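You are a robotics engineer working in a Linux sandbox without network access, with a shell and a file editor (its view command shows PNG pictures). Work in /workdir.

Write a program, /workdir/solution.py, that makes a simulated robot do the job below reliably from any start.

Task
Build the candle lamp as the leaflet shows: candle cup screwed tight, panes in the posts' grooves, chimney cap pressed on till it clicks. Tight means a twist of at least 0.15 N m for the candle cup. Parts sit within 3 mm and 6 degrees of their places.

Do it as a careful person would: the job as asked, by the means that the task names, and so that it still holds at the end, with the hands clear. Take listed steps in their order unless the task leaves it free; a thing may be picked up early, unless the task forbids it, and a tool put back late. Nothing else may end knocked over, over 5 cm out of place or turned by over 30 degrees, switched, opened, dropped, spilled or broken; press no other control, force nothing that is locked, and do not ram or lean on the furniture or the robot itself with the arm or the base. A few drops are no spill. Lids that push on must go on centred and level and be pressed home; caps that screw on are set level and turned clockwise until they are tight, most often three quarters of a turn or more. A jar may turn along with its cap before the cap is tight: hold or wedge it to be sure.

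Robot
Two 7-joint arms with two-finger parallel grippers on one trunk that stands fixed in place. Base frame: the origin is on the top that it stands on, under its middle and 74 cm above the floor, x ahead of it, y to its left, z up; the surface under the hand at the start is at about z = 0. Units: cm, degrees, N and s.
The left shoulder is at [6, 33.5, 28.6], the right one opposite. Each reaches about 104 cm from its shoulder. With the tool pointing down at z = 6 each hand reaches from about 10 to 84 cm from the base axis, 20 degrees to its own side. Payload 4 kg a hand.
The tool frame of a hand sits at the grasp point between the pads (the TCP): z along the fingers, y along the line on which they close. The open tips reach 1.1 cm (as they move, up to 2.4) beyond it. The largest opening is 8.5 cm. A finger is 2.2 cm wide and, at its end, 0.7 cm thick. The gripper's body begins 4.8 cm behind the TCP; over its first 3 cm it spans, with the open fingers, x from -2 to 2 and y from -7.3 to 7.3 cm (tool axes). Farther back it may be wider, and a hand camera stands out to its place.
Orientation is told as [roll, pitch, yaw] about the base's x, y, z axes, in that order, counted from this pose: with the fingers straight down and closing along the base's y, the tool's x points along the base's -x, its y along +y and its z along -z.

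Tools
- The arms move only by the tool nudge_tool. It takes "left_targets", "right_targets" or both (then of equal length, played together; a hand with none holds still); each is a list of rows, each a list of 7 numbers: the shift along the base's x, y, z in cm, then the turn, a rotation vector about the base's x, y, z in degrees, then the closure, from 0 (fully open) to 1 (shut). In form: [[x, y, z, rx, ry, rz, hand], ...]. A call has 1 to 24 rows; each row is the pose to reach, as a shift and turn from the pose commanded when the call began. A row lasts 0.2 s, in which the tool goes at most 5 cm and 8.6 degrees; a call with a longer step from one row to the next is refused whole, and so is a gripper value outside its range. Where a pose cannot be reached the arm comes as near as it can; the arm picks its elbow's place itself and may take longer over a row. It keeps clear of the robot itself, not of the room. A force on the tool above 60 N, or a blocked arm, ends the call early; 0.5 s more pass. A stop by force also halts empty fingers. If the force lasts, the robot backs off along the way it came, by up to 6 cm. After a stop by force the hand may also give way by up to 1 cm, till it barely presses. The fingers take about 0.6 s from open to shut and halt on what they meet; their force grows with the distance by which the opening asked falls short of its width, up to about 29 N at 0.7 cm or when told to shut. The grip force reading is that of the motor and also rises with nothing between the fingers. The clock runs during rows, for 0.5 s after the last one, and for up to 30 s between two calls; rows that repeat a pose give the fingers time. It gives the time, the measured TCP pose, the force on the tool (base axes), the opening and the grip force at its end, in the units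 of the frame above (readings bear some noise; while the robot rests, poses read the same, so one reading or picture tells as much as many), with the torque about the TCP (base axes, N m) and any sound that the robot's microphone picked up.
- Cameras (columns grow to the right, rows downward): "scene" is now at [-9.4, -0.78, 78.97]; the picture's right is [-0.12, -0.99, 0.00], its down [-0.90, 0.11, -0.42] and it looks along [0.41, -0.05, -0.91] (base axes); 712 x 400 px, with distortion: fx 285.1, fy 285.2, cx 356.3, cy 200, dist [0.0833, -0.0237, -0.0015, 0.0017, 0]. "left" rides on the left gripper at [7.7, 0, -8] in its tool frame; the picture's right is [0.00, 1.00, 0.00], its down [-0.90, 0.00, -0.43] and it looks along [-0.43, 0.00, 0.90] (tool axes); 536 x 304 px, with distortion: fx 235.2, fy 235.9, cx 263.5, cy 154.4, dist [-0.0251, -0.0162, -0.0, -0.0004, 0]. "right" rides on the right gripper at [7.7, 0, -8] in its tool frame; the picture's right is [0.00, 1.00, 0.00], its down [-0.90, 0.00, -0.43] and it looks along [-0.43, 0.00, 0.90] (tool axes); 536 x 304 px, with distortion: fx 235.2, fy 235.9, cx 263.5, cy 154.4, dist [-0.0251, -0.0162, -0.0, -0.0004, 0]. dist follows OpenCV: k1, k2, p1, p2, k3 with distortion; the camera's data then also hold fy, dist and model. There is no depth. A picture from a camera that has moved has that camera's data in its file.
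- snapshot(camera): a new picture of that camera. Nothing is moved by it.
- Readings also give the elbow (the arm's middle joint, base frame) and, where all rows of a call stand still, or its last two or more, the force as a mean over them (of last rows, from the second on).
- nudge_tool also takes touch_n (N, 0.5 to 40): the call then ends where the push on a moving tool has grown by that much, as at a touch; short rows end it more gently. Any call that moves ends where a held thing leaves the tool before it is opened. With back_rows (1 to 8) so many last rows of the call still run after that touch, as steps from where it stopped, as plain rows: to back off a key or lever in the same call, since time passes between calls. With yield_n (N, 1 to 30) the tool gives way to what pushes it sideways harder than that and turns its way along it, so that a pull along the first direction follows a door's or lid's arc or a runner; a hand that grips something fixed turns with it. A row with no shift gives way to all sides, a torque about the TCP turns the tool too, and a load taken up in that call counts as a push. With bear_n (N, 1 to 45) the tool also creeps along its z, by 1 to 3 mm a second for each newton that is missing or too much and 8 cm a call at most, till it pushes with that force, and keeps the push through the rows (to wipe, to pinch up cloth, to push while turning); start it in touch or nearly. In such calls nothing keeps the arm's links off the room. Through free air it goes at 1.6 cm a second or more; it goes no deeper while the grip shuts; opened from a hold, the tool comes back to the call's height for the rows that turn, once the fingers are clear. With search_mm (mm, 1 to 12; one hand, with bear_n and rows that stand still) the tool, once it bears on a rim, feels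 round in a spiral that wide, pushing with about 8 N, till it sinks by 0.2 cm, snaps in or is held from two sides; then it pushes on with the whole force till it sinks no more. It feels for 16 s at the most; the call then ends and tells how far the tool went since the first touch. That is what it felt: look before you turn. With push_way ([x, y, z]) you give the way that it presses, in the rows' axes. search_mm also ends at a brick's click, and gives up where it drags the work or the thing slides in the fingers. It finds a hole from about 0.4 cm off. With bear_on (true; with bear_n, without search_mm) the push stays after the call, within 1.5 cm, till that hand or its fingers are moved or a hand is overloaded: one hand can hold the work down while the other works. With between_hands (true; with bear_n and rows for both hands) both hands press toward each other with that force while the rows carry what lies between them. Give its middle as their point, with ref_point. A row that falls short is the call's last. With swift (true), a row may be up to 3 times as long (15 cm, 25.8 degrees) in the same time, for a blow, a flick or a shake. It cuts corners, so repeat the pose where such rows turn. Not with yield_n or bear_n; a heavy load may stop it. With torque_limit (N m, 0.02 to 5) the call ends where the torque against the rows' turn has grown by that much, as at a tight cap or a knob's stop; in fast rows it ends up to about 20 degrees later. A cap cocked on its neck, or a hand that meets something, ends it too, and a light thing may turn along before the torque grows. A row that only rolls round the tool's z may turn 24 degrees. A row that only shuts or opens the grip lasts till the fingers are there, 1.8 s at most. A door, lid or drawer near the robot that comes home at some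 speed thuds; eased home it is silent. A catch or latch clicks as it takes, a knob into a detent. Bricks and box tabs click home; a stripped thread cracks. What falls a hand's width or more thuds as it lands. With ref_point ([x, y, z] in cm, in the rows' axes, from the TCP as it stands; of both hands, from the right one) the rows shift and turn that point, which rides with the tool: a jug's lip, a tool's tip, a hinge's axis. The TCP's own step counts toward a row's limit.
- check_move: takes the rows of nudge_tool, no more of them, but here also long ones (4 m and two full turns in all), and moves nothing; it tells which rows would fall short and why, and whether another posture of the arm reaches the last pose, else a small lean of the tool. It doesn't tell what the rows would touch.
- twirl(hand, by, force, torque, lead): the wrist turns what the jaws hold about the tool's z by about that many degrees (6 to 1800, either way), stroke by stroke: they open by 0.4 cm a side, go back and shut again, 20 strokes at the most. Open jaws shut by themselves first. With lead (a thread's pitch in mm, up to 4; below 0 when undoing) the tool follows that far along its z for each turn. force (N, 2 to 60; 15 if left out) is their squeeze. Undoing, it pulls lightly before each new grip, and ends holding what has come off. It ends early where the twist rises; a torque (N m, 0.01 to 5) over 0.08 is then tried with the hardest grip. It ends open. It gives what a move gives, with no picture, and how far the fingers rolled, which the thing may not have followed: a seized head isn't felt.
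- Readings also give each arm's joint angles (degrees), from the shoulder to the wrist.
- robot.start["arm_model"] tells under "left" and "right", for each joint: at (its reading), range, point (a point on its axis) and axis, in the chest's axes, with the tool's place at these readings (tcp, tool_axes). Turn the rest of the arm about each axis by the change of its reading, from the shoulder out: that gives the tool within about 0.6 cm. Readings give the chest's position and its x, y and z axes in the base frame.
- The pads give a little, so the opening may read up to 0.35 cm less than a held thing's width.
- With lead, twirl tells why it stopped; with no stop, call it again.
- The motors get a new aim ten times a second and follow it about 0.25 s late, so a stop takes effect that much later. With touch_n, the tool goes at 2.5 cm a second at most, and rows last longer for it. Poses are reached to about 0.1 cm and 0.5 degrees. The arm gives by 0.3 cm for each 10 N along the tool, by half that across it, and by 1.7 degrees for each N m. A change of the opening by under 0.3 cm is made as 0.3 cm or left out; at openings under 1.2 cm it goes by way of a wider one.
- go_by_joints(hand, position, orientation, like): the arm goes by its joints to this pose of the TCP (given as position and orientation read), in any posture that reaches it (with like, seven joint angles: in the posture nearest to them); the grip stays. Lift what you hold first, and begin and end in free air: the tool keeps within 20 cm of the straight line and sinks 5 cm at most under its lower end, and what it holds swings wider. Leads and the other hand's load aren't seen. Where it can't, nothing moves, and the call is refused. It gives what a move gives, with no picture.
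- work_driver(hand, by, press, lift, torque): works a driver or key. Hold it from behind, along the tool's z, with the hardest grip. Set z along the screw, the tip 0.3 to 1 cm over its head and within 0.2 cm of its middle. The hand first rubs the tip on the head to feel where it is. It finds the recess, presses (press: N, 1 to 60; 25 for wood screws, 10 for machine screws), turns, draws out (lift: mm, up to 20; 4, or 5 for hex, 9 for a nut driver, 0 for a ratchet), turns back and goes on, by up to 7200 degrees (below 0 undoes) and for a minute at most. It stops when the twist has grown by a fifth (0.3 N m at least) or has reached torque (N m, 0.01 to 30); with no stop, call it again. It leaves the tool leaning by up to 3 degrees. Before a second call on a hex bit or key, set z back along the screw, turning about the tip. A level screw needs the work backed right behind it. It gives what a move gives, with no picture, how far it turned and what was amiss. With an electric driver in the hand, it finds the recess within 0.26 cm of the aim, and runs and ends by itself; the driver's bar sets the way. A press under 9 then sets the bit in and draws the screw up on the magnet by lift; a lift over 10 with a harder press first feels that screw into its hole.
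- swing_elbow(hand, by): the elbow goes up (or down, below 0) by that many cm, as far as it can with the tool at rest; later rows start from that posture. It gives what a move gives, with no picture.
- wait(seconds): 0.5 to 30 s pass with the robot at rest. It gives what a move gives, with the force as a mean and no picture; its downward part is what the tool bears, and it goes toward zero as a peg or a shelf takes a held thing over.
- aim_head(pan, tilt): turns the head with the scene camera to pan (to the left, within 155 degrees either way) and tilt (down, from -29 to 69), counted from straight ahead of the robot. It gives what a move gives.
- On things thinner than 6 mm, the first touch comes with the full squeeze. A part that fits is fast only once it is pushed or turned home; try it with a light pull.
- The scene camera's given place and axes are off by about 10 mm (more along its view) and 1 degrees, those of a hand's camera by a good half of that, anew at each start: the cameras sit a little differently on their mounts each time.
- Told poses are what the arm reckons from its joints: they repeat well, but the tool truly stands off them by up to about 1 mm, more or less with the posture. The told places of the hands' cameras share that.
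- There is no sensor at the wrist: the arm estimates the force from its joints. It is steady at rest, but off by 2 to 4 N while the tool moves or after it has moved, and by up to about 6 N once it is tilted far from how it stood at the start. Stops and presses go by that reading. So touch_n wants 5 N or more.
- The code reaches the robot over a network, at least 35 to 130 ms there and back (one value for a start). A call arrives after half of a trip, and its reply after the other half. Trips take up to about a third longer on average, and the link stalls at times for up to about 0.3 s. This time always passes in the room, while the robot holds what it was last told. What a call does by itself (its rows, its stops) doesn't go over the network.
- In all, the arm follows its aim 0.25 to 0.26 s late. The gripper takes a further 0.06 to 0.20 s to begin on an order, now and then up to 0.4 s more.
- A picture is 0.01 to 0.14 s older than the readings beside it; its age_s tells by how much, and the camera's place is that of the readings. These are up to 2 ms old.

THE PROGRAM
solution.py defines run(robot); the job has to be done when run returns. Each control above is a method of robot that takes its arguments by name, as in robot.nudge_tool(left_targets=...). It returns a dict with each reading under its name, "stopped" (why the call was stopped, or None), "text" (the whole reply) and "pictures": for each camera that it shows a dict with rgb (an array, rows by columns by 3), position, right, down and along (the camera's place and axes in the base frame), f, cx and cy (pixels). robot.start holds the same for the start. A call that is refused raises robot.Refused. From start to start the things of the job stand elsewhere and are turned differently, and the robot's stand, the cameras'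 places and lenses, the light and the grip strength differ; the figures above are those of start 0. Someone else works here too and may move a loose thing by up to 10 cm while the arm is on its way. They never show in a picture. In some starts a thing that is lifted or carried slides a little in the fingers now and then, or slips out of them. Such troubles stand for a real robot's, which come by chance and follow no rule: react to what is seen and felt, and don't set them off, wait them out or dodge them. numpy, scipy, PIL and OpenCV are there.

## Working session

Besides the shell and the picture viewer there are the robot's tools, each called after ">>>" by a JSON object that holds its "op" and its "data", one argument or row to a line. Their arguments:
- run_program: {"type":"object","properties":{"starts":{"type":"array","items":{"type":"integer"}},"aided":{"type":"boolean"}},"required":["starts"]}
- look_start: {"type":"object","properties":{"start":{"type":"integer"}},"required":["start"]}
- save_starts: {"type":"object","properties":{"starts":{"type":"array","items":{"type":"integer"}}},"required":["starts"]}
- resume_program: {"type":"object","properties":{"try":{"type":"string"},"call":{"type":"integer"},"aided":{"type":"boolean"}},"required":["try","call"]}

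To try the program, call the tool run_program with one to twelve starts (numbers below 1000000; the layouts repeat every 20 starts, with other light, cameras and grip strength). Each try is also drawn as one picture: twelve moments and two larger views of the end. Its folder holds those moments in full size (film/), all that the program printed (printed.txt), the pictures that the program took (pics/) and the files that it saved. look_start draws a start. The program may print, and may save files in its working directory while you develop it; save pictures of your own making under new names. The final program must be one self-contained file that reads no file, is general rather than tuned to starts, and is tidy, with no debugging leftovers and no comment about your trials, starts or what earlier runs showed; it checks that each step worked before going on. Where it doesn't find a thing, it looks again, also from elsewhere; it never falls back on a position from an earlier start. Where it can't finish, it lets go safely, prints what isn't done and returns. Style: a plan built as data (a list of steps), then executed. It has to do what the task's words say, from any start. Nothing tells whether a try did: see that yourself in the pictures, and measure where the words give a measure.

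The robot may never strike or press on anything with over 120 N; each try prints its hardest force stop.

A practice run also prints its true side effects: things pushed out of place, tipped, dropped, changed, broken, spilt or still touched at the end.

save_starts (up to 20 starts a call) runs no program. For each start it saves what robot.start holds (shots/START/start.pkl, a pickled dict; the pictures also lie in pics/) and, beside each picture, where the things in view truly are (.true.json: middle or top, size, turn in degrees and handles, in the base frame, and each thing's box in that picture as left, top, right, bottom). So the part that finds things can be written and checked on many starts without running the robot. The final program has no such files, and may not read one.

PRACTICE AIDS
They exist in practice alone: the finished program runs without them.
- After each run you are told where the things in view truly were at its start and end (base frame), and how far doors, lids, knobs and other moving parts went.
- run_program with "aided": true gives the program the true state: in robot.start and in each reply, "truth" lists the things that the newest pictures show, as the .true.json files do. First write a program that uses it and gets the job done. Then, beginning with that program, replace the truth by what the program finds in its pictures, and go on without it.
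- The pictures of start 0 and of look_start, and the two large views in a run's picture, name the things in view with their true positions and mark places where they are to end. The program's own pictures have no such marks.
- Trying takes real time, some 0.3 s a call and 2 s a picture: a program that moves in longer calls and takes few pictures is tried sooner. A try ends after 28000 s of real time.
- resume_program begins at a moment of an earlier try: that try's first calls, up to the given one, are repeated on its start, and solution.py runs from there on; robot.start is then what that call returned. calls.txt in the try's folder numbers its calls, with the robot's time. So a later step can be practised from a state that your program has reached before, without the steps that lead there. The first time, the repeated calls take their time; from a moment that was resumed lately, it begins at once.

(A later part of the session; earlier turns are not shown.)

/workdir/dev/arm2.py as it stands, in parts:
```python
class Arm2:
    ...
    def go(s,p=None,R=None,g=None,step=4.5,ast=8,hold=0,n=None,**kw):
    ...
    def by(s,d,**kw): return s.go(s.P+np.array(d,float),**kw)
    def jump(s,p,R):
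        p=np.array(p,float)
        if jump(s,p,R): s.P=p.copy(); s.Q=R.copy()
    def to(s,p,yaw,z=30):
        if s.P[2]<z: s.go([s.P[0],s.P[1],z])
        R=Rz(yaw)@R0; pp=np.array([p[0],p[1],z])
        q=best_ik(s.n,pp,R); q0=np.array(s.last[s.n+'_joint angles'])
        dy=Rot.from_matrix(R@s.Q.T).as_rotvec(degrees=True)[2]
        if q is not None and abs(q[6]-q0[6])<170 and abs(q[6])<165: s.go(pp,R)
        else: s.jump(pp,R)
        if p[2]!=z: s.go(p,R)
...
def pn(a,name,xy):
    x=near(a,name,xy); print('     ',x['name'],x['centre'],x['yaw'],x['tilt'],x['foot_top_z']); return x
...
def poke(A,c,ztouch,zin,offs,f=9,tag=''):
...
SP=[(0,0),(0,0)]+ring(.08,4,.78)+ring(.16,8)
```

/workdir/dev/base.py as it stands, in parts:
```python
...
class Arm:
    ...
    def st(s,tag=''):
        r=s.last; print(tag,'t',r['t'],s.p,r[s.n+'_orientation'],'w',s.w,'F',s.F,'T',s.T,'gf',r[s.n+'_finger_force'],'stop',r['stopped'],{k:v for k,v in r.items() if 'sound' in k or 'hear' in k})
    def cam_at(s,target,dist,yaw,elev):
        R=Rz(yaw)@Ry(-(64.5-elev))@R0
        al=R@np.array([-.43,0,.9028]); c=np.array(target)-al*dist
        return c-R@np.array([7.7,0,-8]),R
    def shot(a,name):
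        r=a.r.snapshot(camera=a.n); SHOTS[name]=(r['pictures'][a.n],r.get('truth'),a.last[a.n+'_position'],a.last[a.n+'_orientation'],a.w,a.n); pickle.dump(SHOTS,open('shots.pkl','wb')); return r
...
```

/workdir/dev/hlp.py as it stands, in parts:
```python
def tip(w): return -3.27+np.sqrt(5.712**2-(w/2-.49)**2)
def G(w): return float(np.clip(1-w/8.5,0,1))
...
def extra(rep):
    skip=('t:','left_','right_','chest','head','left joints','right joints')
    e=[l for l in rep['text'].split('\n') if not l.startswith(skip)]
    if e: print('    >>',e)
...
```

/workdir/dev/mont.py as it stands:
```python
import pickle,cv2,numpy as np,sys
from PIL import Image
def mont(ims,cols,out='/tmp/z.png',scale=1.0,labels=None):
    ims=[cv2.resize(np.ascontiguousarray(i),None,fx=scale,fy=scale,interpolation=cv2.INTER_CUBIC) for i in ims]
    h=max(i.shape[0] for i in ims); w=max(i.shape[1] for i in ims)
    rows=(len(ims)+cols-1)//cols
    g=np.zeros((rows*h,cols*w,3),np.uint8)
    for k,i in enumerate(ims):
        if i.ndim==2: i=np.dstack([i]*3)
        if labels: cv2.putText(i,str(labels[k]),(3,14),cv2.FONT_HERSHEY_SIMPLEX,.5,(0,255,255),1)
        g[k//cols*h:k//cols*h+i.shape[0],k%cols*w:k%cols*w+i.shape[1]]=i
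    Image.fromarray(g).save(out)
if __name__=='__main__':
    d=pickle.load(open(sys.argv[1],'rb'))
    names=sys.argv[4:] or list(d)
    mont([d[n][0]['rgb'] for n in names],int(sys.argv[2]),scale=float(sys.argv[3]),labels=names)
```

```bash
cd /workdir; cut -c1-170 runs/012_start1/printed.txt | grep -v 'NEWKEY' | head -80; python3 dev/mont.py runs/012_start1/shots.pkl 3 1.2 posts n0pre n0held n0over n0in n0done n2over n3over n3done
```

```text
      grooved post [33.6, -3.5, 10.5] 90.0 1 [3.6, 17.4]
      lamp foot [29.5, 0.6, 1.7] -90.0 0 [0.0, 3.3]
 poke [0.25 0.  ] tcp [ 0.28  0.01 -0.08] tip [0.3  0.11] F [-0.3 -0.1  2.5] True
 poke [0.2 0. ] tcp [ 0.17  0.04 -0.08] tip [0.19 0.12] F [-1.7  0.5  2.4] True
 poke [0.15 0.  ] tcp [ 0.17 -0.02 -0.07] tip [0.17 0.06] F [-0.9  1.5  1.5] True
 poke [0.1 0. ] tcp [ 0.06 -0.04 -0.59] tip [0.08 0.05] F [-0.7  1.   0.8] False
in t 105.5 [33.65 -3.48 12.2 ] [-0.4, 0.0, 179.9] w 1.79 F [-1.6 -0.1  6.7] T [ 0.08 -0.29  0.03] gf 37.5 stop None {}
      grooved post [33.6, -3.5, 7.8] 90.0 0 [0.9, 14.6]
      lamp foot [29.5, 0.6, 1.7] -90.0 0 [0.0, 3.3]
      grooved post [25.4, 4.6, 10.6] -90.0 0 [3.7, 17.4]
      lamp foot [29.5, 0.6, 1.7] -90.0 0 [0.0, 3.3]
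 poke [0.   0.25] tcp [ 0.07  0.16 -0.06] tip [0.01 0.18] F [-0.9 -0.9  1.6] True
 poke [0.  0.2] tcp [-0.03  0.23 -0.05] tip [-0.09  0.23] F [-1.3  0.5  1. ] True
 poke [0.   0.15] tcp [-0.04  0.13 -0.03] tip [-0.1   0.15] F [-1.  -0.7  1.4] True
 poke [0.  0.1] tcp [-0.03  0.13 -0.05] tip [-0.09  0.13] F [-1.  -1.4  1.3] True
 poke [0.   0.05] tcp [-0.02  0.01 -0.54] tip [-0.08  0.03] F [-3.   0.8  1.8] False
in t 144.0 [25.46  4.79 12.17] [0.2, 0.0, 90.0] w 1.79 F [-3.6 -1.6  6.3] T [ 0.11 -0.57  0.13] gf 37.4 stop None {}
      grooved post [25.4, 4.7, 7.8] -90.0 0 [0.9, 14.6]
      lamp foot [29.5, 0.6, 1.7] -90.0 0 [0.0, 3.3]
jump [ 34.  17. -28.  90.   8.  75. -64.] [34.6, 16.8, -27.0, 90.0, 7.8, 75.0, -62.4] [ 0.    0.02 -0.01] 12.3 None
{'name': 'lamp foot', 'centre': [29.5, 0.6, 1.7], 'size': [11.4, 11.4, 3.3], 'yaw': -90.0, 'tilt': 0, 'foot_top_z': [0.0, 3.3]}
{'name': 'grooved post', 'centre': [25.5, -3.5, 7.8], 'size': [1.8, 1.8, 13.7], 'yaw': 0.0, 'tilt': 0, 'foot_top_z': [0.9, 14.6]}
{'name': 'grooved post', 'centre': [33.6, 4.7, 7.8], 'size': [1.8, 1.8, 13.7], 'yaw': -180.0, 'tilt': 0, 'foot_top_z': [0.9, 14.6]}
{'name': 'grooved post', 'centre': [33.6, -3.5, 7.8], 'size': [1.8, 1.8, 13.7], 'yaw': 90.0, 'tilt': 0, 'foot_top_z': [0.9, 14.6]}
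{'name': 'grooved post', 'centre': [25.4, 4.7, 7.8], 'size': [1.8, 1.8, 13.7], 'yaw': -90.0, 'tilt': 0, 'foot_top_z': [0.9, 14.6]}
      amber pane [23.9, -11.3, 6.9] -90.0 1 [1.2, 12.5]
grip t 170.0 [ 23.91 -11.3   12.41] [-0.3, -0.2, 90.1] w 0.29 F [0.1 1.  2.7] T [ 0.04 -0.46 -0.02] gf 32.8 stop None {}
      amber pane [23.9, -11.3, 6.9] -90.0 1 [1.2, 12.5]
lift t 171.3 [ 23.81 -11.31  15.41] [0.0, -0.2, 90.2] w 0.29 F [-0.2 -1.5  0. ] T [ 0.16 -0.06 -0.09] gf 32.8 stop None {}
      amber pane [23.9, -11.4, 22.5] -90.0 0 [16.9, 28.2]
      amber pane [33.6, 0.5, 21.4] -90.0 0 [15.8, 27.1]
      lamp foot [29.5, 0.6, 1.7] -90.0 0 [0.0, 3.3]
      grooved post [33.6, -3.5, 7.8] 90.0 0 [0.9, 14.6]
      grooved post [33.6, 4.7, 7.8] -180.0 0 [0.9, 14.6]
 poke [0.25 0.  ] tcp [0.29 0.05 0.04] tip [0.29 0.13] F [ 0.1 -0.5  1.4] True
 poke [0.2 0. ] tcp [ 0.19 -0.02  0.01] tip [0.19 0.06] F [-0.1 -0.4  1.7] True
 poke [0.15 0.  ] tcp [ 0.09 -0.02 -0.61] tip [0.09 0.02] F [-0.8 -1.1  0. ] False
in t 190.7 [33.75  0.68 13.56] [0.0, 0.0, 90.2] w 0.29 F [-1.   0.2  1.6] T [-0.06 -0.3   0.05] gf 33.0 stop stopped in row 5 (right hand): the force on the tool changed 
      amber pane [33.7, 0.7, 7.7] -90.0 0 [2.0, 13.3]
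      lamp foot [29.5, 0.6, 1.7] -90.0 0 [0.0, 3.3]
      amber pane [33.7, 0.6, 7.7] -90.0 0 [2.0, 13.3]
      grooved post [33.6, -3.5, 7.8] 89.0 0 [0.9, 14.6]
      grooved post [33.6, 4.7, 7.8] -179.0 0 [0.9, 14.6]
      amber pane [29.1, -11.3, 6.9] -90.0 1 [1.2, 12.5]
grip t 201.3 [ 29.08 -11.35  12.39] [0.0, 0.0, 89.7] w 0.29 F [-2.1  0.9  2.7] T [ 0.14 -0.2   0.08] gf 32.7 stop None {}
      amber pane [29.0, -11.3, 6.9] -90.0 0 [1.2, 12.5]
lift t 203.3 [ 29.06 -11.42  15.34] [-0.1, 0.0, 89.6] w 0.29 F [-0.8  0.4 -1.7] T [ 0.   -0.11  0.02] gf 32.4 stop None {}
      amber pane [29.1, -11.4, 22.5] -90.0 0 [16.8, 28.1]
      amber pane [25.3, 0.6, 21.4] -90.0 0 [15.8, 27.1]
      lamp foot [29.5, 0.6, 1.7] -90.0 0 [0.0, 3.3]
      grooved post [25.4, 4.7, 7.8] -90.0 0 [0.9, 14.6]
      grooved post [25.5, -3.5, 7.8] 0.0 0 [0.9, 14.6]
 poke [0.  0.1] tcp [-0.01 -0.03 -0.59] tip [ 0.03 -0.03] F [-0.4 -1.7  1.1] False
in t 216.3 [25.52  0.51 13.17] [0.0, 0.0, 89.7] w 0.29 F [-2.8 -0.7 10.3] T [-0.2  -0.29  0.12] gf 33.0 stop None {}
      amber pane [25.5, 0.6, 7.7] -90.0 0 [2.0, 13.3]
      lamp foot [29.5, 0.6, 1.7] -90.0 0 [0.0, 3.3]
      amber pane [25.5, 0.5, 7.7] -90.0 0 [2.0, 13.3]
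      grooved post [25.4, 4.7, 7.8] -90.0 0 [0.9, 14.6]
      grooved post [25.5, -3.5, 7.8] 0.0 0 [0.9, 14.6]
      amber pane [33.9, -11.3, 6.9] -90.0 1 [1.2, 12.5]
grip t 227.7 [ 33.9  -11.41  12.42] [-0.3, -0.1, 89.7] w 0.29 F [0.1 0.1 1.9] T [ 0.13 -0.46  0.04] gf 33.1 stop None {}
      amber pane [33.9, -11.3, 6.9] -90.0 1 [1.2, 12.5]
lift t 229.0 [ 33.86 -11.41  15.4 ] [-0.1, -0.1, 89.6] w 0.29 F [-1.3  0.1 -2.5] T [ 0.04 -0.24 -0.13] gf 33.2 stop None {}
      amber pane [33.9, -11.2, 22.5] -90.0 0 [16.8, 28.1]
      amber pane [29.3, 4.5, 21.4] 0.0 0 [15.8, 27.1]
      lamp foot [29.5, 0.6, 1.7] -90.0 0 [0.0, 3.3]
      grooved post [25.4, 4.7, 7.8] -90.0 0 [0.9, 14.6]
      grooved post [33.6, 4.7, 7.8] -179.0 0 [0.9, 14.6]
 poke [0 0] tcp [-0.06 -0.13 -0.62] tip [-0.06 -0.17] F [-2.3  0.2  1.3] False
in t 243.7 [29.71  4.74 13.22] [0.1, 0.1, 179.6] w 0.29 F [ 0.4 -2.2  7.6] T [ 0.38 -0.06  0.17] gf 33.0 stop None {}
      amber pane [29.5, 4.7, 7.7] 0.0 0 [2.0, 13.3]
      lamp foot [29.5, 0.6, 1.7] -90.0 0 [0.0, 3.3]
      amber pane [29.5, 4.7, 7.7] 0.0 0 [2.0, 13.3]
      grooved post [25.4, 4.7, 7.8] -90.0 0 [0.9, 14.6]
      grooved post [33.6, 4.7, 7.8] -178.0 0 [0.9, 14.6]
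      amber pane [38.9, -11.3, 6.9] -90.0 1 [1.2, 12.5]
grip t 255.5 [ 38.92 -11.37  12.43] [-0.3, -0.1, 90.0] w 0.29 F [-0.1  0.4  2.5] T [ 0.13 -0.53  0.22] gf 32.9 stop None {}
      amber pane [38.9, -11.3, 6.9] -90.0 1 [1.2, 12.5]
lift t 256.8 [ 38.91 -11.38  15.49] [-0.1, -0.1, 90.0] w 0.29 F [-1.3  1.6 -0.6] T [-0.14 -0.27 -0.13] gf 32.3 stop None {}
      amber pane [38.8, -11.3, 22.4] -90.0 0 [16.7, 28.0]
```

View /tmp/z.png

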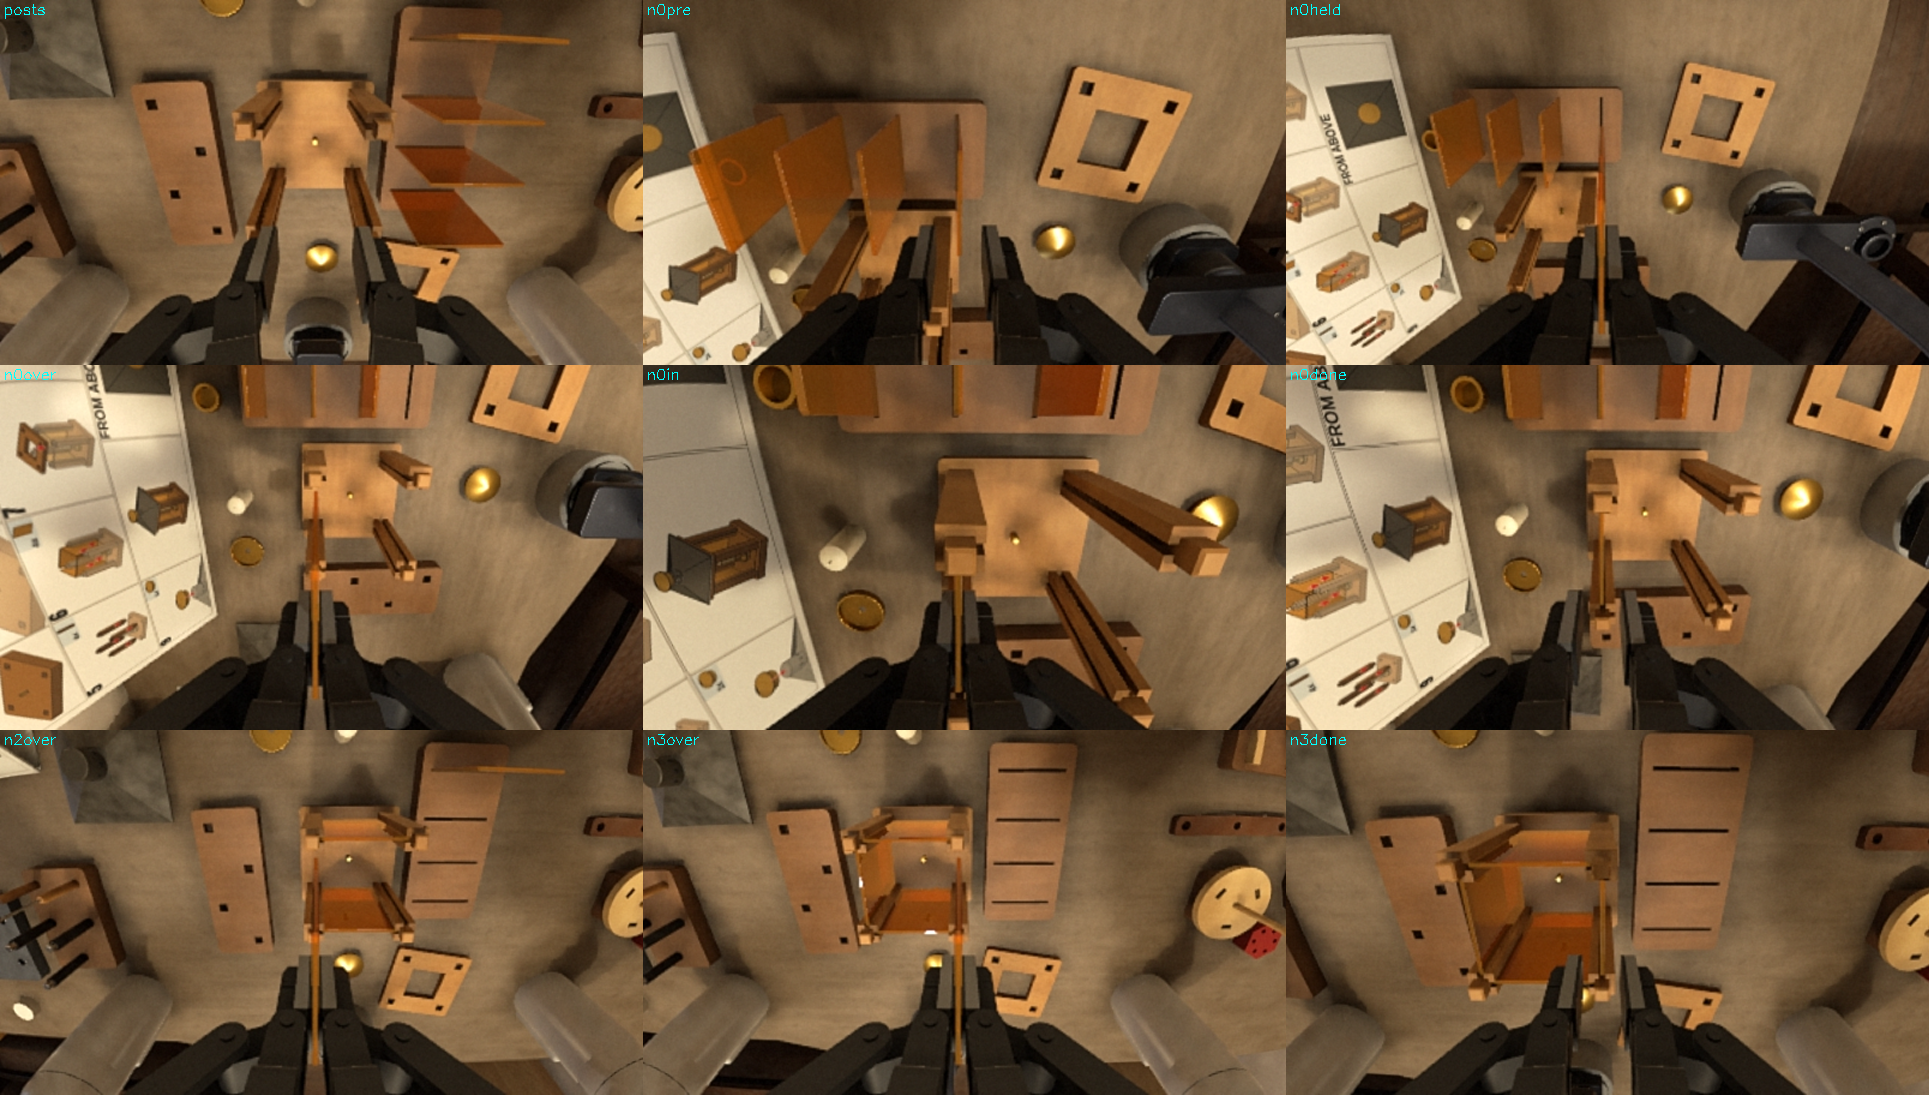

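```bash
cd /workdir/dev; tail -3 ../runs/012_start1/calls.txt; cat > t6.py <<'E'
def run(robot):
    A=Arm2(robot,'right'); F=np.array([29.5,.6])
    fr=np.array([9.3,-12.1]); b=fr+4.0*np.array([np.cos(np.radians(-10)),np.sin(np.radians(-10))])
    A.go(g=G(4.8)); A.to(list(b)+[10],-100); A.shot('fpre'); x=pn(A,'frame',fr)
    A.go(list(b)+[.2+tip(3.4)],hold=1); A.st('at'); extra(A.go(g=1.)); A.st('grip'); A.shot('fgrip'); pn(A,'frame',fr)
    A.by([0,0,3],step=1); A.st('lift'); A.shot('fheld'); pn(A,'frame',fr)
    A.to([F[0]+4,F[1],19.5],-90,z=24); A.shot('fover'); x=pn(A,'frame',F); pn(A,'foot',F)
    c=F-np.array(x['centre'][:2])+A.p[:2]; zt=A.p[2]-x['foot_top_z'][0]+14.6
    for off in [(.25,0),(.15,0),(0,.15),(0,0)]:
        ok=poke(A,c,zt,zt-1.1,[off],f=7); A.shot('fpoke'); pn(A,'frame',F); pn(A,'foot',F)
        if ok: break
    if not ok: ok=poke(A,c,zt,zt-1.1,SP,f=7)
    A.shot('fin'); pn(A,'frame',F)
    if not ok: return
    A.go(g=G(4.6)); A.by([0,0,7]); A.shot('fdone'); pn(A,'frame',F)
    ro=[39.9,27.6]
    A.go(g=G(4.6)); A.to(ro+[13],-91); A.shot('rpre'); pn(A,'roof',ro)
    A.go(ro+[7.2],hold=1); A.st('at'); extra(A.go(g=1.)); A.st('grip'); A.shot('rgrip'); pn(A,'roof',ro)
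    A.by([0,0,3],step=1); A.st('lift'); A.shot('rheld'); pn(A,'roof',ro)
    A.to([F[0],F[1],25],-90,z=28); A.shot('rover'); x=pn(A,'roof',F)
    L=Arm2(robot,'left'); p,R=Arm.cam_at(L,[F[0],F[1],20],22,120,-5); print(p); L.jump(p,R); L.shot('side')
E
cat base.py kin.py hlp.py arm2.py t6.py > ../solution.py
```

```text
207 277.4 s nudge_tool
208 278.4 s nudge_tool
209 278.5 s snapshot
```

>>> {"op": "resume_program", "data": {
  "try": "012_start1",
  "call": 208,
  "aided": true
}}

```text
start 1: the program ran to its end; ended at 319 s after 35 calls; force stops 0; side effects: lamp roof is still touched; picture: runs/013_start1/film.png
truly, at the start (base frame, cm): lamp foot middle [29.5, 0.6, 1.7], turned -90.0 degrees; drip dish middle [43.1, 9.2, 0.5], turned -94.0 degrees; lamp candle middle [42.7, 1.4, 2.5], turned 77.0 degrees; grooved post middle [18.2, 12.5, 8.2], turned 92.0 degrees; grooved post middle [23.1, 16.7, 8.2], turned -178.0 degrees; grooved post middle [28.2, 12.8, 8.2], turned 92.0 degrees; grooved post middle [33.1, 17.0, 8.2], turned 92.0 degrees; amber pane middle [23.9, -11.3, 6.9], turned -90.0 degrees; amber pane middle [29.1, -11.3, 6.9], turned -90.0 degrees; amber pane middle [33.9, -11.3, 6.9], turned -90.0 degrees; amber pane middle [38.9, -11.3, 6.9], turned -90.0 degrees; lamp top frame middle [9.3, -12.1, 0.6], turned 80.0 degrees; lamp roof middle [39.9, 27.6, 3.3], turned 179.0 degrees; candle cup middle [45.1, -9.6, 1.5], turned 118.0 degrees; chimney cap middle [12.9, -0.3, 1.1], turned -134.0 degrees; fondue leaflet middle [49.5, 58.0, 13.3], turned -90.0 degrees
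truly, at the end (base frame, cm): lamp foot middle [29.5, 0.6, 1.7], turned -90.0 degrees; drip dish middle [43.1, 9.2, 0.5], turned -94.0 degrees; lamp candle middle [42.7, 1.4, 2.5], turned 77.0 degrees; grooved post middle [25.4, -3.5, 7.8], turned 0.0 degrees; grooved post middle [33.6, 4.7, 7.8], turned -178.0 degrees; grooved post middle [33.6, -3.5, 7.8], turned 90.0 degrees; grooved post middle [25.4, 4.7, 7.8], turned -90.0 degrees; amber pane middle [33.7, 0.6, 7.7], turned -90.0 degrees; amber pane middle [25.5, 0.6, 7.7], turned -90.0 degrees; amber pane middle [29.5, 4.7, 7.7], turned 0.0 degrees; amber pane middle [29.5, -3.5, 7.7], turned 0.0 degrees; lamp top frame middle [9.3, -12.1, 0.6], turned 80.0 degrees; lamp roof middle [29.5, 0.6, 21.1], turned -180.0 degrees; candle cup middle [45.1, -9.6, 1.5], turned 118.0 degrees; chimney cap middle [12.9, -0.3, 1.1], turned -134.0 degrees; pane holder middle [31.3, -11.3, 1.4], turned -90.0 degrees
   NEWKEY 'left_mean force' [0.68, -1.04, -0.27]
   NEWKEY 'right_mean force' [-1.24, -0.91, 1.07]
      lamp top frame [9.3, -12.1, 0.6] 80.0 0 [0.0, 1.2]
   NEWKEY 'right hand out of reach, approached as far as the arm can' 'row 1 (row 1: joint 4 at its end (1 is at the shoulder); short by 0.9 cm and 0.0 degrees)'
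SHORT [ 13.24 -12.79   2.51] [ 13.25 -12.77   7.17]
at t 286.1 [ 13.25 -12.77   7.17] [-0.3, -0.4, -100.1] w 4.8 F [-2.8 -2.2 -0.3] T [ 0.51 -0.36  0.1 ] gf 0.0 stop None {}
grip t 287.5 [ 13.27 -12.81   7.17] [-0.3, 0.1, -100.0] w 0.0 F [-2.5 -0.5  1.5] T [ 0.19 -0.32  0.24] gf 30.3 stop None {}
      lamp top frame [9.3, -12.1, 0.6] 80.0 0 [0.0, 1.2]
lift t 288.8 [ 13.3  -12.76  10.19] [-0.3, 0.1, -100.0] w 0.0 F [ 0.1 -0.7 -1.3] T [ 0.23 -0.02 -0.1 ] gf 30.0 stop None {}
      lamp top frame [9.3, -12.1, 0.6] 80.0 0 [0.0, 1.2]
      lamp top frame [9.3, -12.1, 0.6] 80.0 0 [0.0, 1.2]
      lamp foot [29.5, 0.6, 1.7] -90.0 0 [0.0, 3.3]
SHORT [53.92 13.3  34.41] [52.08 12.19 33.09]
SHORT [53.92 13.3  33.56] [52.31 12.28 33.09]
 poke [0.25 0.  ] tcp [-1.36 -1.02 -1.02] tip [-0.98 -0.8 ] F [-2.  -1.   0.7] False
SHORT [53.92 13.3  32.71] [53.24 12.91 32.6 ]
in t 304.5 [53.24 12.91 32.6 ] [1.7, 1.4, -90.1] w 0.0 F [-1.  -0.1  1.7] T [ 0.05 -0.34 -0.1 ] gf 29.6 stop None {}
      lamp top frame [9.3, -12.1, 0.6] 80.0 0 [0.0, 1.2]
      lamp foot [29.5, 0.6, 1.7] -90.0 0 [0.0, 3.3]
      lamp top frame [9.3, -12.1, 0.6] 80.0 0 [0.0, 1.2]
SHORT [53.24 12.91 39.6 ] [53.24 12.74 33.02]
      lamp top frame [9.3, -12.1, 0.6] 80.0 0 [0.0, 1.2]
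NOIK [39.9 27.6 30. ]
      lamp roof [39.9, 27.6, 3.3] 179.0 0 [0.0, 6.6]
at t 311.6 [39.91 27.64  7.2 ] [0.0, 0.0, -90.9] w 4.67 F [-0.4 -0.7  0.3] T [ 0.27 -0.19 -0.01] gf 0.1 stop None {}
grip t 312.8 [39.89 27.64  7.18] [-0.1, 0.0, -90.9] w 3.01 F [-0.3 -0.8  0.8] T [ 0.29 -0.14 -0.01] gf 37.6 stop None {}
      lamp roof [39.9, 27.6, 3.3] 179.0 0 [0.0, 6.6]
lift t 314.1 [39.88 27.58 10.19] [-0.1, 0.0, -90.9] w 3.01 F [-0.9 -1.5  0.6] T [ 0.4  -0.07 -0.26] gf 37.9 stop None {}
      lamp roof [39.9, 27.6, 6.3] 179.0 0 [3.0, 9.6]
SHORT [39.9 27.6 28. ] [39.77 27.53 22.41]
      lamp roof [29.5, 0.6, 21.0] -180.0 0 [17.7, 24.3]
[35.36 -9.56 22.51]
NOIK [35.36 -9.56 22.51]
```

```bash
cd /workdir; cut -c1-170 runs/013_start1/printed.txt | grep -v 'NEWKEY' | head -80; python3 dev/mont.py runs/013_start1/shots.pkl 3 1.2
```

```text
      lamp top frame [9.3, -12.1, 0.6] 80.0 0 [0.0, 1.2]
SHORT [ 13.24 -12.79   2.51] [ 13.25 -12.77   7.17]
at t 286.1 [ 13.25 -12.77   7.17] [-0.3, -0.4, -100.1] w 4.8 F [-2.8 -2.2 -0.3] T [ 0.51 -0.36  0.1 ] gf 0.0 stop None {}
grip t 287.5 [ 13.27 -12.81   7.17] [-0.3, 0.1, -100.0] w 0.0 F [-2.5 -0.5  1.5] T [ 0.19 -0.32  0.24] gf 30.3 stop None {}
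      lamp top frame [9.3, -12.1, 0.6] 80.0 0 [0.0, 1.2]
lift t 288.8 [ 13.3  -12.76  10.19] [-0.3, 0.1, -100.0] w 0.0 F [ 0.1 -0.7 -1.3] T [ 0.23 -0.02 -0.1 ] gf 30.0 stop None {}
      lamp top frame [9.3, -12.1, 0.6] 80.0 0 [0.0, 1.2]
      lamp top frame [9.3, -12.1, 0.6] 80.0 0 [0.0, 1.2]
      lamp foot [29.5, 0.6, 1.7] -90.0 0 [0.0, 3.3]
SHORT [53.92 13.3  34.41] [52.08 12.19 33.09]
SHORT [53.92 13.3  33.56] [52.31 12.28 33.09]
 poke [0.25 0.  ] tcp [-1.36 -1.02 -1.02] tip [-0.98 -0.8 ] F [-2.  -1.   0.7] False
SHORT [53.92 13.3  32.71] [53.24 12.91 32.6 ]
in t 304.5 [53.24 12.91 32.6 ] [1.7, 1.4, -90.1] w 0.0 F [-1.  -0.1  1.7] T [ 0.05 -0.34 -0.1 ] gf 29.6 stop None {}
      lamp top frame [9.3, -12.1, 0.6] 80.0 0 [0.0, 1.2]
      lamp foot [29.5, 0.6, 1.7] -90.0 0 [0.0, 3.3]
      lamp top frame [9.3, -12.1, 0.6] 80.0 0 [0.0, 1.2]
SHORT [53.24 12.91 39.6 ] [53.24 12.74 33.02]
      lamp top frame [9.3, -12.1, 0.6] 80.0 0 [0.0, 1.2]
NOIK [39.9 27.6 30. ]
      lamp roof [39.9, 27.6, 3.3] 179.0 0 [0.0, 6.6]
at t 311.6 [39.91 27.64  7.2 ] [0.0, 0.0, -90.9] w 4.67 F [-0.4 -0.7  0.3] T [ 0.27 -0.19 -0.01] gf 0.1 stop None {}
grip t 312.8 [39.89 27.64  7.18] [-0.1, 0.0, -90.9] w 3.01 F [-0.3 -0.8  0.8] T [ 0.29 -0.14 -0.01] gf 37.6 stop None {}
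      lamp roof [39.9, 27.6, 3.3] 179.0 0 [0.0, 6.6]
lift t 314.1 [39.88 27.58 10.19] [-0.1, 0.0, -90.9] w 3.01 F [-0.9 -1.5  0.6] T [ 0.4  -0.07 -0.26] gf 37.9 stop None {}
      lamp roof [39.9, 27.6, 6.3] 179.0 0 [3.0, 9.6]
SHORT [39.9 27.6 28. ] [39.77 27.53 22.41]
      lamp roof [29.5, 0.6, 21.0] -180.0 0 [17.7, 24.3]
[35.36 -9.56 22.51]
NOIK [35.36 -9.56 22.51]
```

View /tmp/z.png

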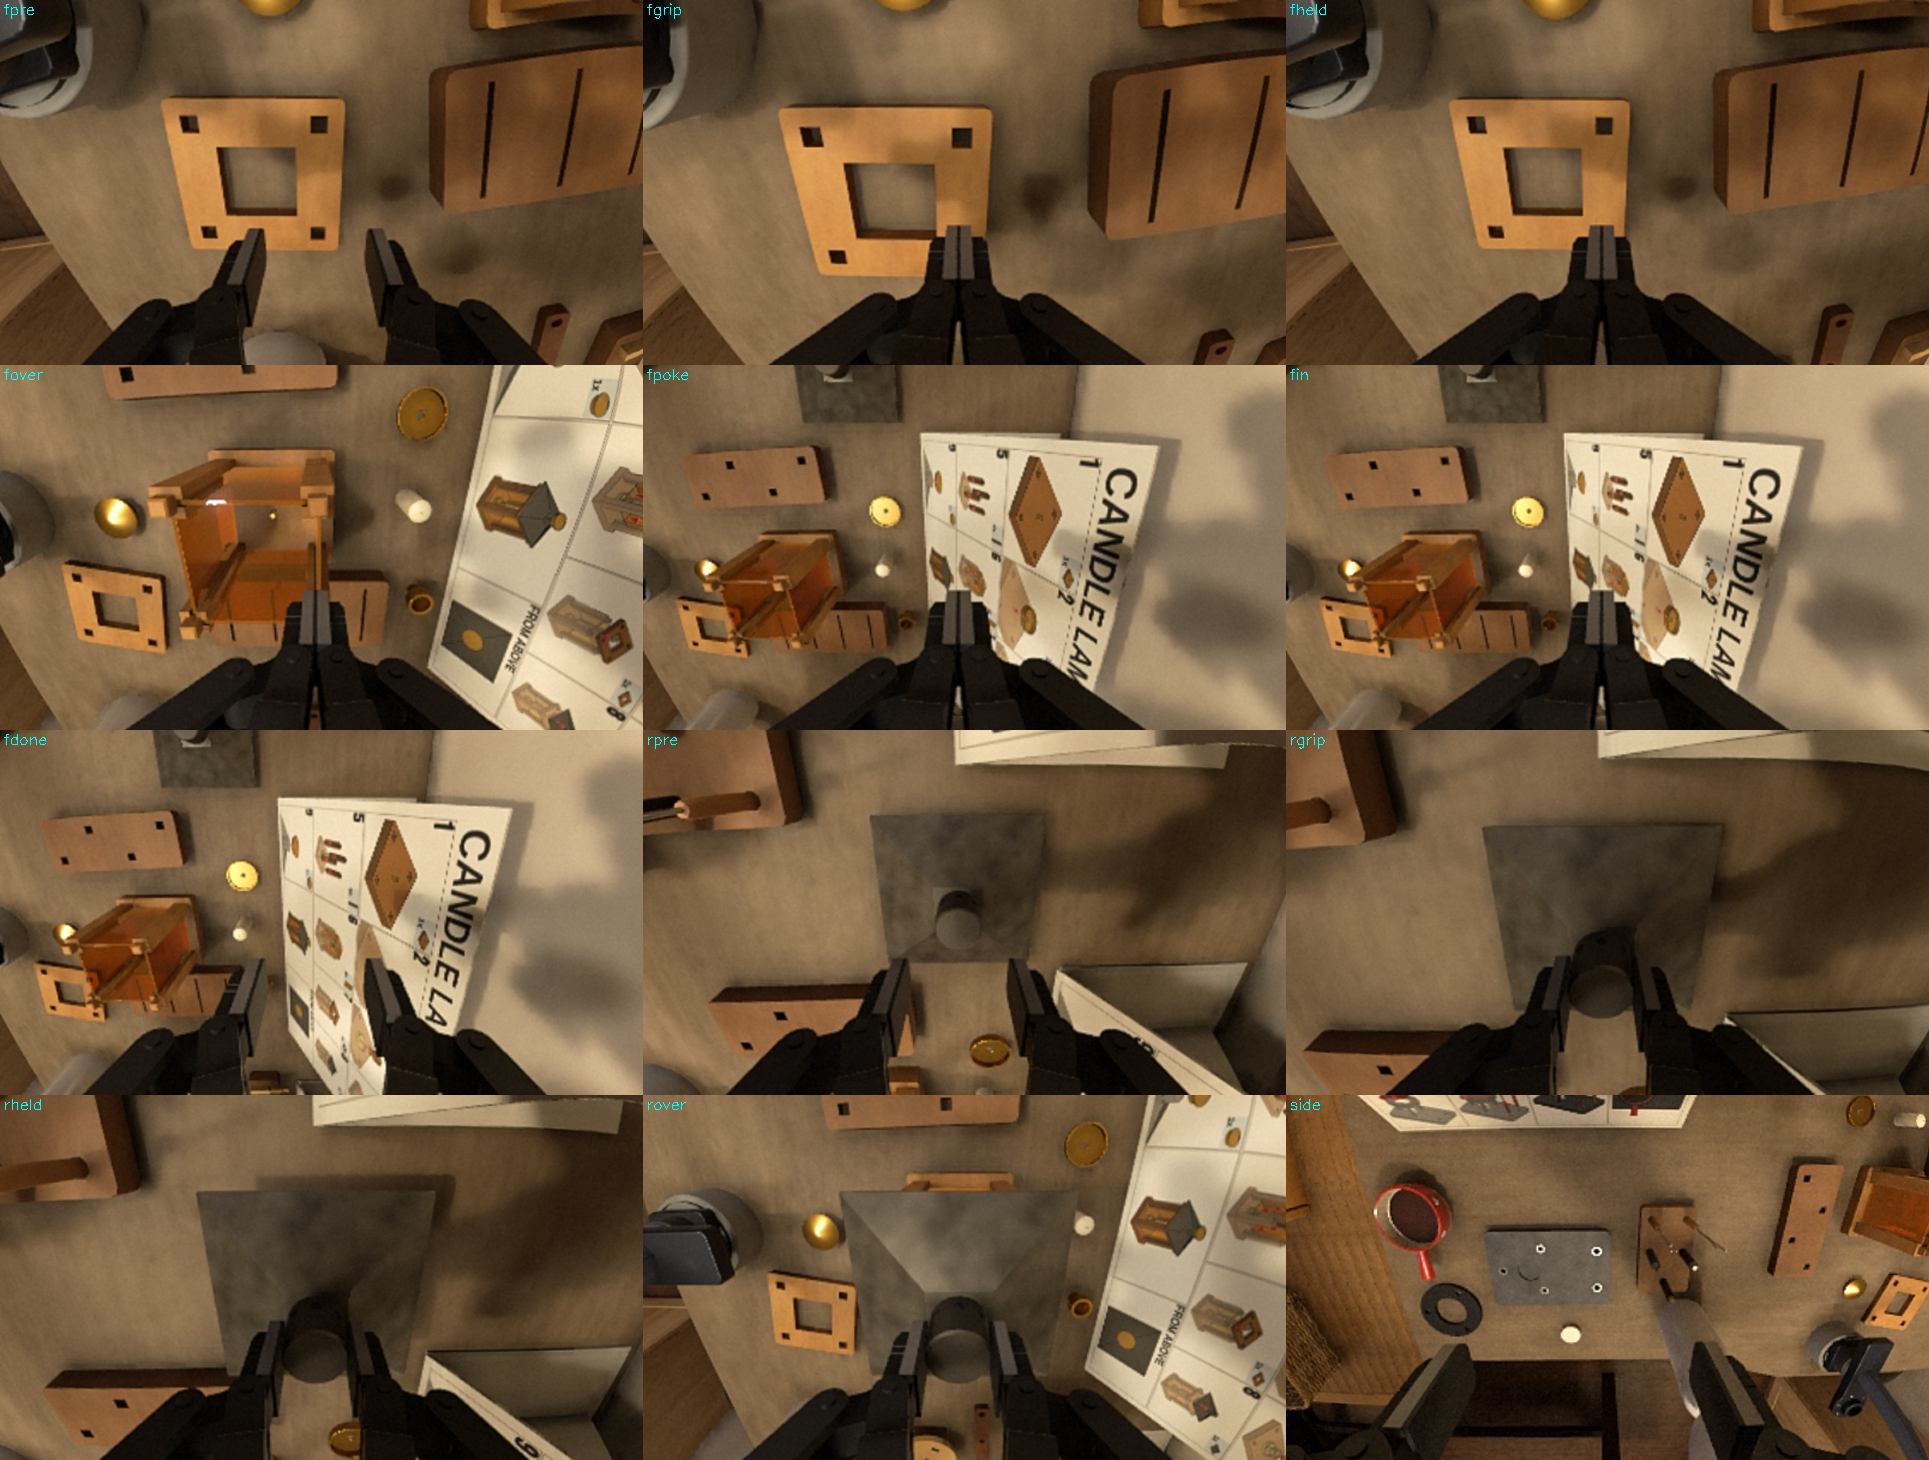

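```bash
cd /workdir/dev; cat > t6.py <<'E'
def run(robot):
    A=Arm2(robot,'right'); F=np.array([29.5,.6])
    fr=np.array([9.3,-12.1]); b=fr+4.1*np.array([np.cos(np.radians(80)),np.sin(np.radians(80))])
    A.go(g=G(4.8)); A.to(list(b)+[10],170); A.shot('fpre'); x=pn(A,'frame',fr)
    A.go(list(b)+[.2+tip(3.4)],hold=1); A.st('at'); extra(A.go(g=1.)); A.st('grip'); A.shot('fgrip'); pn(A,'frame',fr)
    A.by([0,0,3],step=1); A.st('lift'); A.shot('fheld'); pn(A,'frame',fr)
    A.to([F[0],F[1]+4.1,19.5],180,z=24); A.shot('fover'); x=pn(A,'frame',F); pn(A,'foot',F)
    c=F-np.array(x['centre'][:2])+A.p[:2]; zt=A.p[2]-x['foot_top_z'][0]+14.6
    for off in [(.25,0),(.15,0),(0,.15),(0,0)]:
        ok=poke(A,c,zt,zt-1.1,[off],f=7); A.shot('fpoke'); pn(A,'frame',F); pn(A,'foot',F)
        if ok: break
    if not ok: ok=poke(A,c,zt,zt-1.1,SP,f=7)
    A.shot('fin'); pn(A,'frame',F)
    if not ok: return
    A.go(g=G(4.6)); A.by([0,0,7]); A.shot('fdone'); pn(A,'frame',F)
    ro=[39.9,27.6]
    A.go(g=G(4.6)); A.to(ro+[13],-91,z=22);
    A.go(ro+[7.2],hold=1); A.st('at'); extra(A.go(g=1.)); A.st('grip');
    A.by([0,0,3],step=1); A.st('lift'); A.go(ro+[20]); A.go([36,16,25])
    A.to([F[0],F[1],25],-90,z=25); A.shot('rover'); x=pn(A,'roof',F)
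    for off in [(.6,0),(.4,0),(.2,0),(0,0)]:
        A.go([F[0]+off[0],F[1],23.5]); A.go([F[0]+off[0],F[1],20],step=.3,touch_n=9); A.st(f'roof {off}'); A.shot('ron'); pn(A,'roof',F); pn(A,'frame',F); A.by([0,0,1])
    A.go([F[0],F[1],20],step=.3,touch_n=9)
    A.go(g=G(4.6)); A.by([0,0,7]); A.shot('rdone'); pn(A,'roof',F)
    cp=[12.9,-.3]
    A.go(g=G(6)); A.to(cp+[9],180); A.shot('cpre'); x=pn(A,'cap',cp)
    A.go(cp+[.15+tip(4.4)],hold=1); A.st('at'); extra(A.go(g=1.)); A.st('grip'); A.shot('cgrip'); pn(A,'cap',cp)
    A.by([0,0,3],step=1); A.st('lift'); A.shot('cheld'); pn(A,'cap',cp)
    A.to([F[0],F[1],26],180,z=28); A.shot('cover'); x=pn(A,'cap',F); pn(A,'roof',F)
    extra(A.by([0,0,-4],step=.3,touch_n=9)); A.st('cap down'); A.shot('con'); pn(A,'cap',F)
    for f in (15,25,40):
        extra(A.by([0,0,-2.5],step=.2,touch_n=f)); A.st('cap press'); A.shot('cpress'); pn(A,'cap',F); pn(A,'roof',F)
    A.go(g=G(6)); A.by([0,0,7]); A.shot('cdone'); pn(A,'cap',F)
E
cat base.py kin.py hlp.py arm2.py t6.py > ../solution.py
```

```text
(no output)
```

>>> {"op": "resume_program", "data": {
  "try": "012_start1",
  "call": 208,
  "aided": true
}}

```text
start 1: the program ran to its end; ended at 371 s after 88 calls; force stops 0; side effects: none; picture: runs/014_start1/film.png
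truly, at the start (base frame, cm): lamp foot middle [29.5, 0.6, 1.7], turned -90.0 degrees; drip dish middle [43.1, 9.2, 0.5], turned -94.0 degrees; lamp candle middle [42.7, 1.4, 2.5], turned 77.0 degrees; grooved post middle [18.2, 12.5, 8.2], turned 92.0 degrees; grooved post middle [23.1, 16.7, 8.2], turned -178.0 degrees; grooved post middle [28.2, 12.8, 8.2], turned 92.0 degrees; grooved post middle [33.1, 17.0, 8.2], turned 92.0 degrees; amber pane middle [23.9, -11.3, 6.9], turned -90.0 degrees; amber pane middle [29.1, -11.3, 6.9], turned -90.0 degrees; amber pane middle [33.9, -11.3, 6.9], turned -90.0 degrees; amber pane middle [38.9, -11.3, 6.9], turned -90.0 degrees; lamp top frame middle [9.3, -12.1, 0.6], turned 80.0 degrees; lamp roof middle [39.9, 27.6, 3.3], turned 179.0 degrees; candle cup middle [45.1, -9.6, 1.5], turned 118.0 degrees; chimney cap middle [12.9, -0.3, 1.1], turned -134.0 degrees; fondue leaflet middle [49.5, 58.0, 13.3], turned -90.0 degrees
truly, at the end (base frame, cm): lamp foot middle [29.6, 0.7, 1.7], turned -90.0 degrees; drip dish middle [43.1, 9.2, 0.5], turned -94.0 degrees; lamp candle middle [42.7, 1.4, 2.5], turned 77.0 degrees; grooved post middle [25.5, -3.4, 7.8], turned 0.0 degrees; grooved post middle [33.6, 4.8, 7.8], turned -178.0 degrees; grooved post middle [33.7, -3.4, 7.8], turned 90.0 degrees; grooved post middle [25.5, 4.8, 7.8], turned -90.0 degrees; amber pane middle [33.7, 0.7, 7.7], turned -90.0 degrees; amber pane middle [25.5, 0.7, 7.7], turned -90.0 degrees; amber pane middle [29.6, 4.7, 7.7], turned 0.0 degrees; amber pane middle [29.5, -3.5, 7.7], turned 0.0 degrees; lamp top frame middle [29.6, 0.7, 14.1], turned 90.0 degrees; lamp roof middle [29.5, 0.7, 17.2], turned -180.0 degrees; candle cup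 middle [45.1, -9.6, 1.5], turned 118.0 degrees; chimney cap middle [29.5, 0.7, 20.6], turned -125.0 degrees; pane holder middle [31.3, -11.3, 1.4], turned -90.0 degrees
  chimney cap [12.9, -0.3, 1.1] -134.0 0 [0.0, 2.1]
at t 347.9 [12.89 -0.38  2.26] [0.1, 0.0, -180.0] w 5.95 F [-1.2  0.4  2.4] T [ 0.12 -0.23  0.11] gf 0.0 stop None {}
grip t 349.4 [12.89 -0.39  2.38] [0.1, 0.0, -180.0] w 4.35 F [-1.1  0.1  1.9] T [ 0.09 -0.23  0.09] gf 37.2 stop None {}
      chimney cap [12.9, -0.4, 1.1] -134.0 0 [0.0, 2.1]
lift t 350.7 [12.88 -0.38  5.35] [0.1, 0.0, -180.0] w 4.35 F [-1.9 -0.6 -0.9] T [ 0.17 -0.23 -0.11] gf 38.1 stop None {}
      chimney cap [12.9, -0.4, 4.0] -134.0 0 [3.0, 5.1]
      chimney cap [29.5, 0.5, 24.7] -130.0 0 [23.6, 25.8]
      lamp roof [29.5, 0.7, 17.2] -180.0 0 [13.9, 20.5]
   NEWKEY 'stopped in row 14 (right hand)' "the force on the tool changed by as much as was asked; the commanded pose now lies on the row's line, as far along as the tool got"
    >> ["stopped in row 14 (right hand): the force on the tool changed by as much as was asked; the commanded pose now lies on the row's line, as far along as the tool got"]
cap down t 358.5 [29.47  0.55 22.83] [0.1, 0.1, -180.0] w 4.35 F [-2.1 -2.1  3.8] T [ 0.39 -0.35  0.17] gf 36.7 stop stopped in row 14 (right hand): the force on the tool changed by as much as was asked; the commanded pose now lies on the row's line, as far along as the tool got {}
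      chimney cap [29.5, 0.5, 21.6] -130.0 0 [20.5, 22.6]
    >> ["stopped in row 6 (right hand): the force on the tool changed by as much as was asked; the commanded pose now lies on the row's line, as far along as the tool got"]
cap press t 360.4 [29.56  0.62 22.81] [0.0, 0.3, -179.9] w 4.35 F [-2.4 -2.4  2.4] T [ 0.49 -0.37 -0.11] gf 37.1 stop stopped in row 6 (right hand): the force on the tool changed by as much as was asked; the commanded pose now lies on the row's line, as far along as the tool got {}
      chimney cap [29.5, 0.6, 21.6] -129.0 1 [20.5, 22.7]
      lamp roof [29.5, 0.7, 17.2] -180.0 0 [13.9, 20.5]
   NEWKEY 'heard' 'snap'
    >> ['heard: snap']
cap press t 363.7 [29.58  0.77 21.37] [0.0, 0.3, -179.9] w 4.32 F [-5.4 -3.2 24.2] T [ 0.17 -0.37 -0.08] gf 36.4 stop None {'heard': 'snap'}
      chimney cap [29.5, 0.7, 20.5] -127.0 0 [19.5, 21.6]
      lamp roof [29.5, 0.7, 17.2] -180.0 0 [13.9, 20.5]
cap press t 367.5 [29.67  0.82 19.45] [-0.2, 0.3, 180.0] w 4.48 F [-2.4 -3.8 33. ] T [ 0.12 -0.04  0.16] gf 34.9 stop None {}
      chimney cap [29.5, 0.8, 20.5] -125.0 0 [19.5, 21.6]
      lamp roof [29.5, 0.8, 17.2] -180.0 0 [13.9, 20.5]
      chimney cap [29.5, 0.7, 20.6] -125.0 0 [19.5, 21.6]
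```

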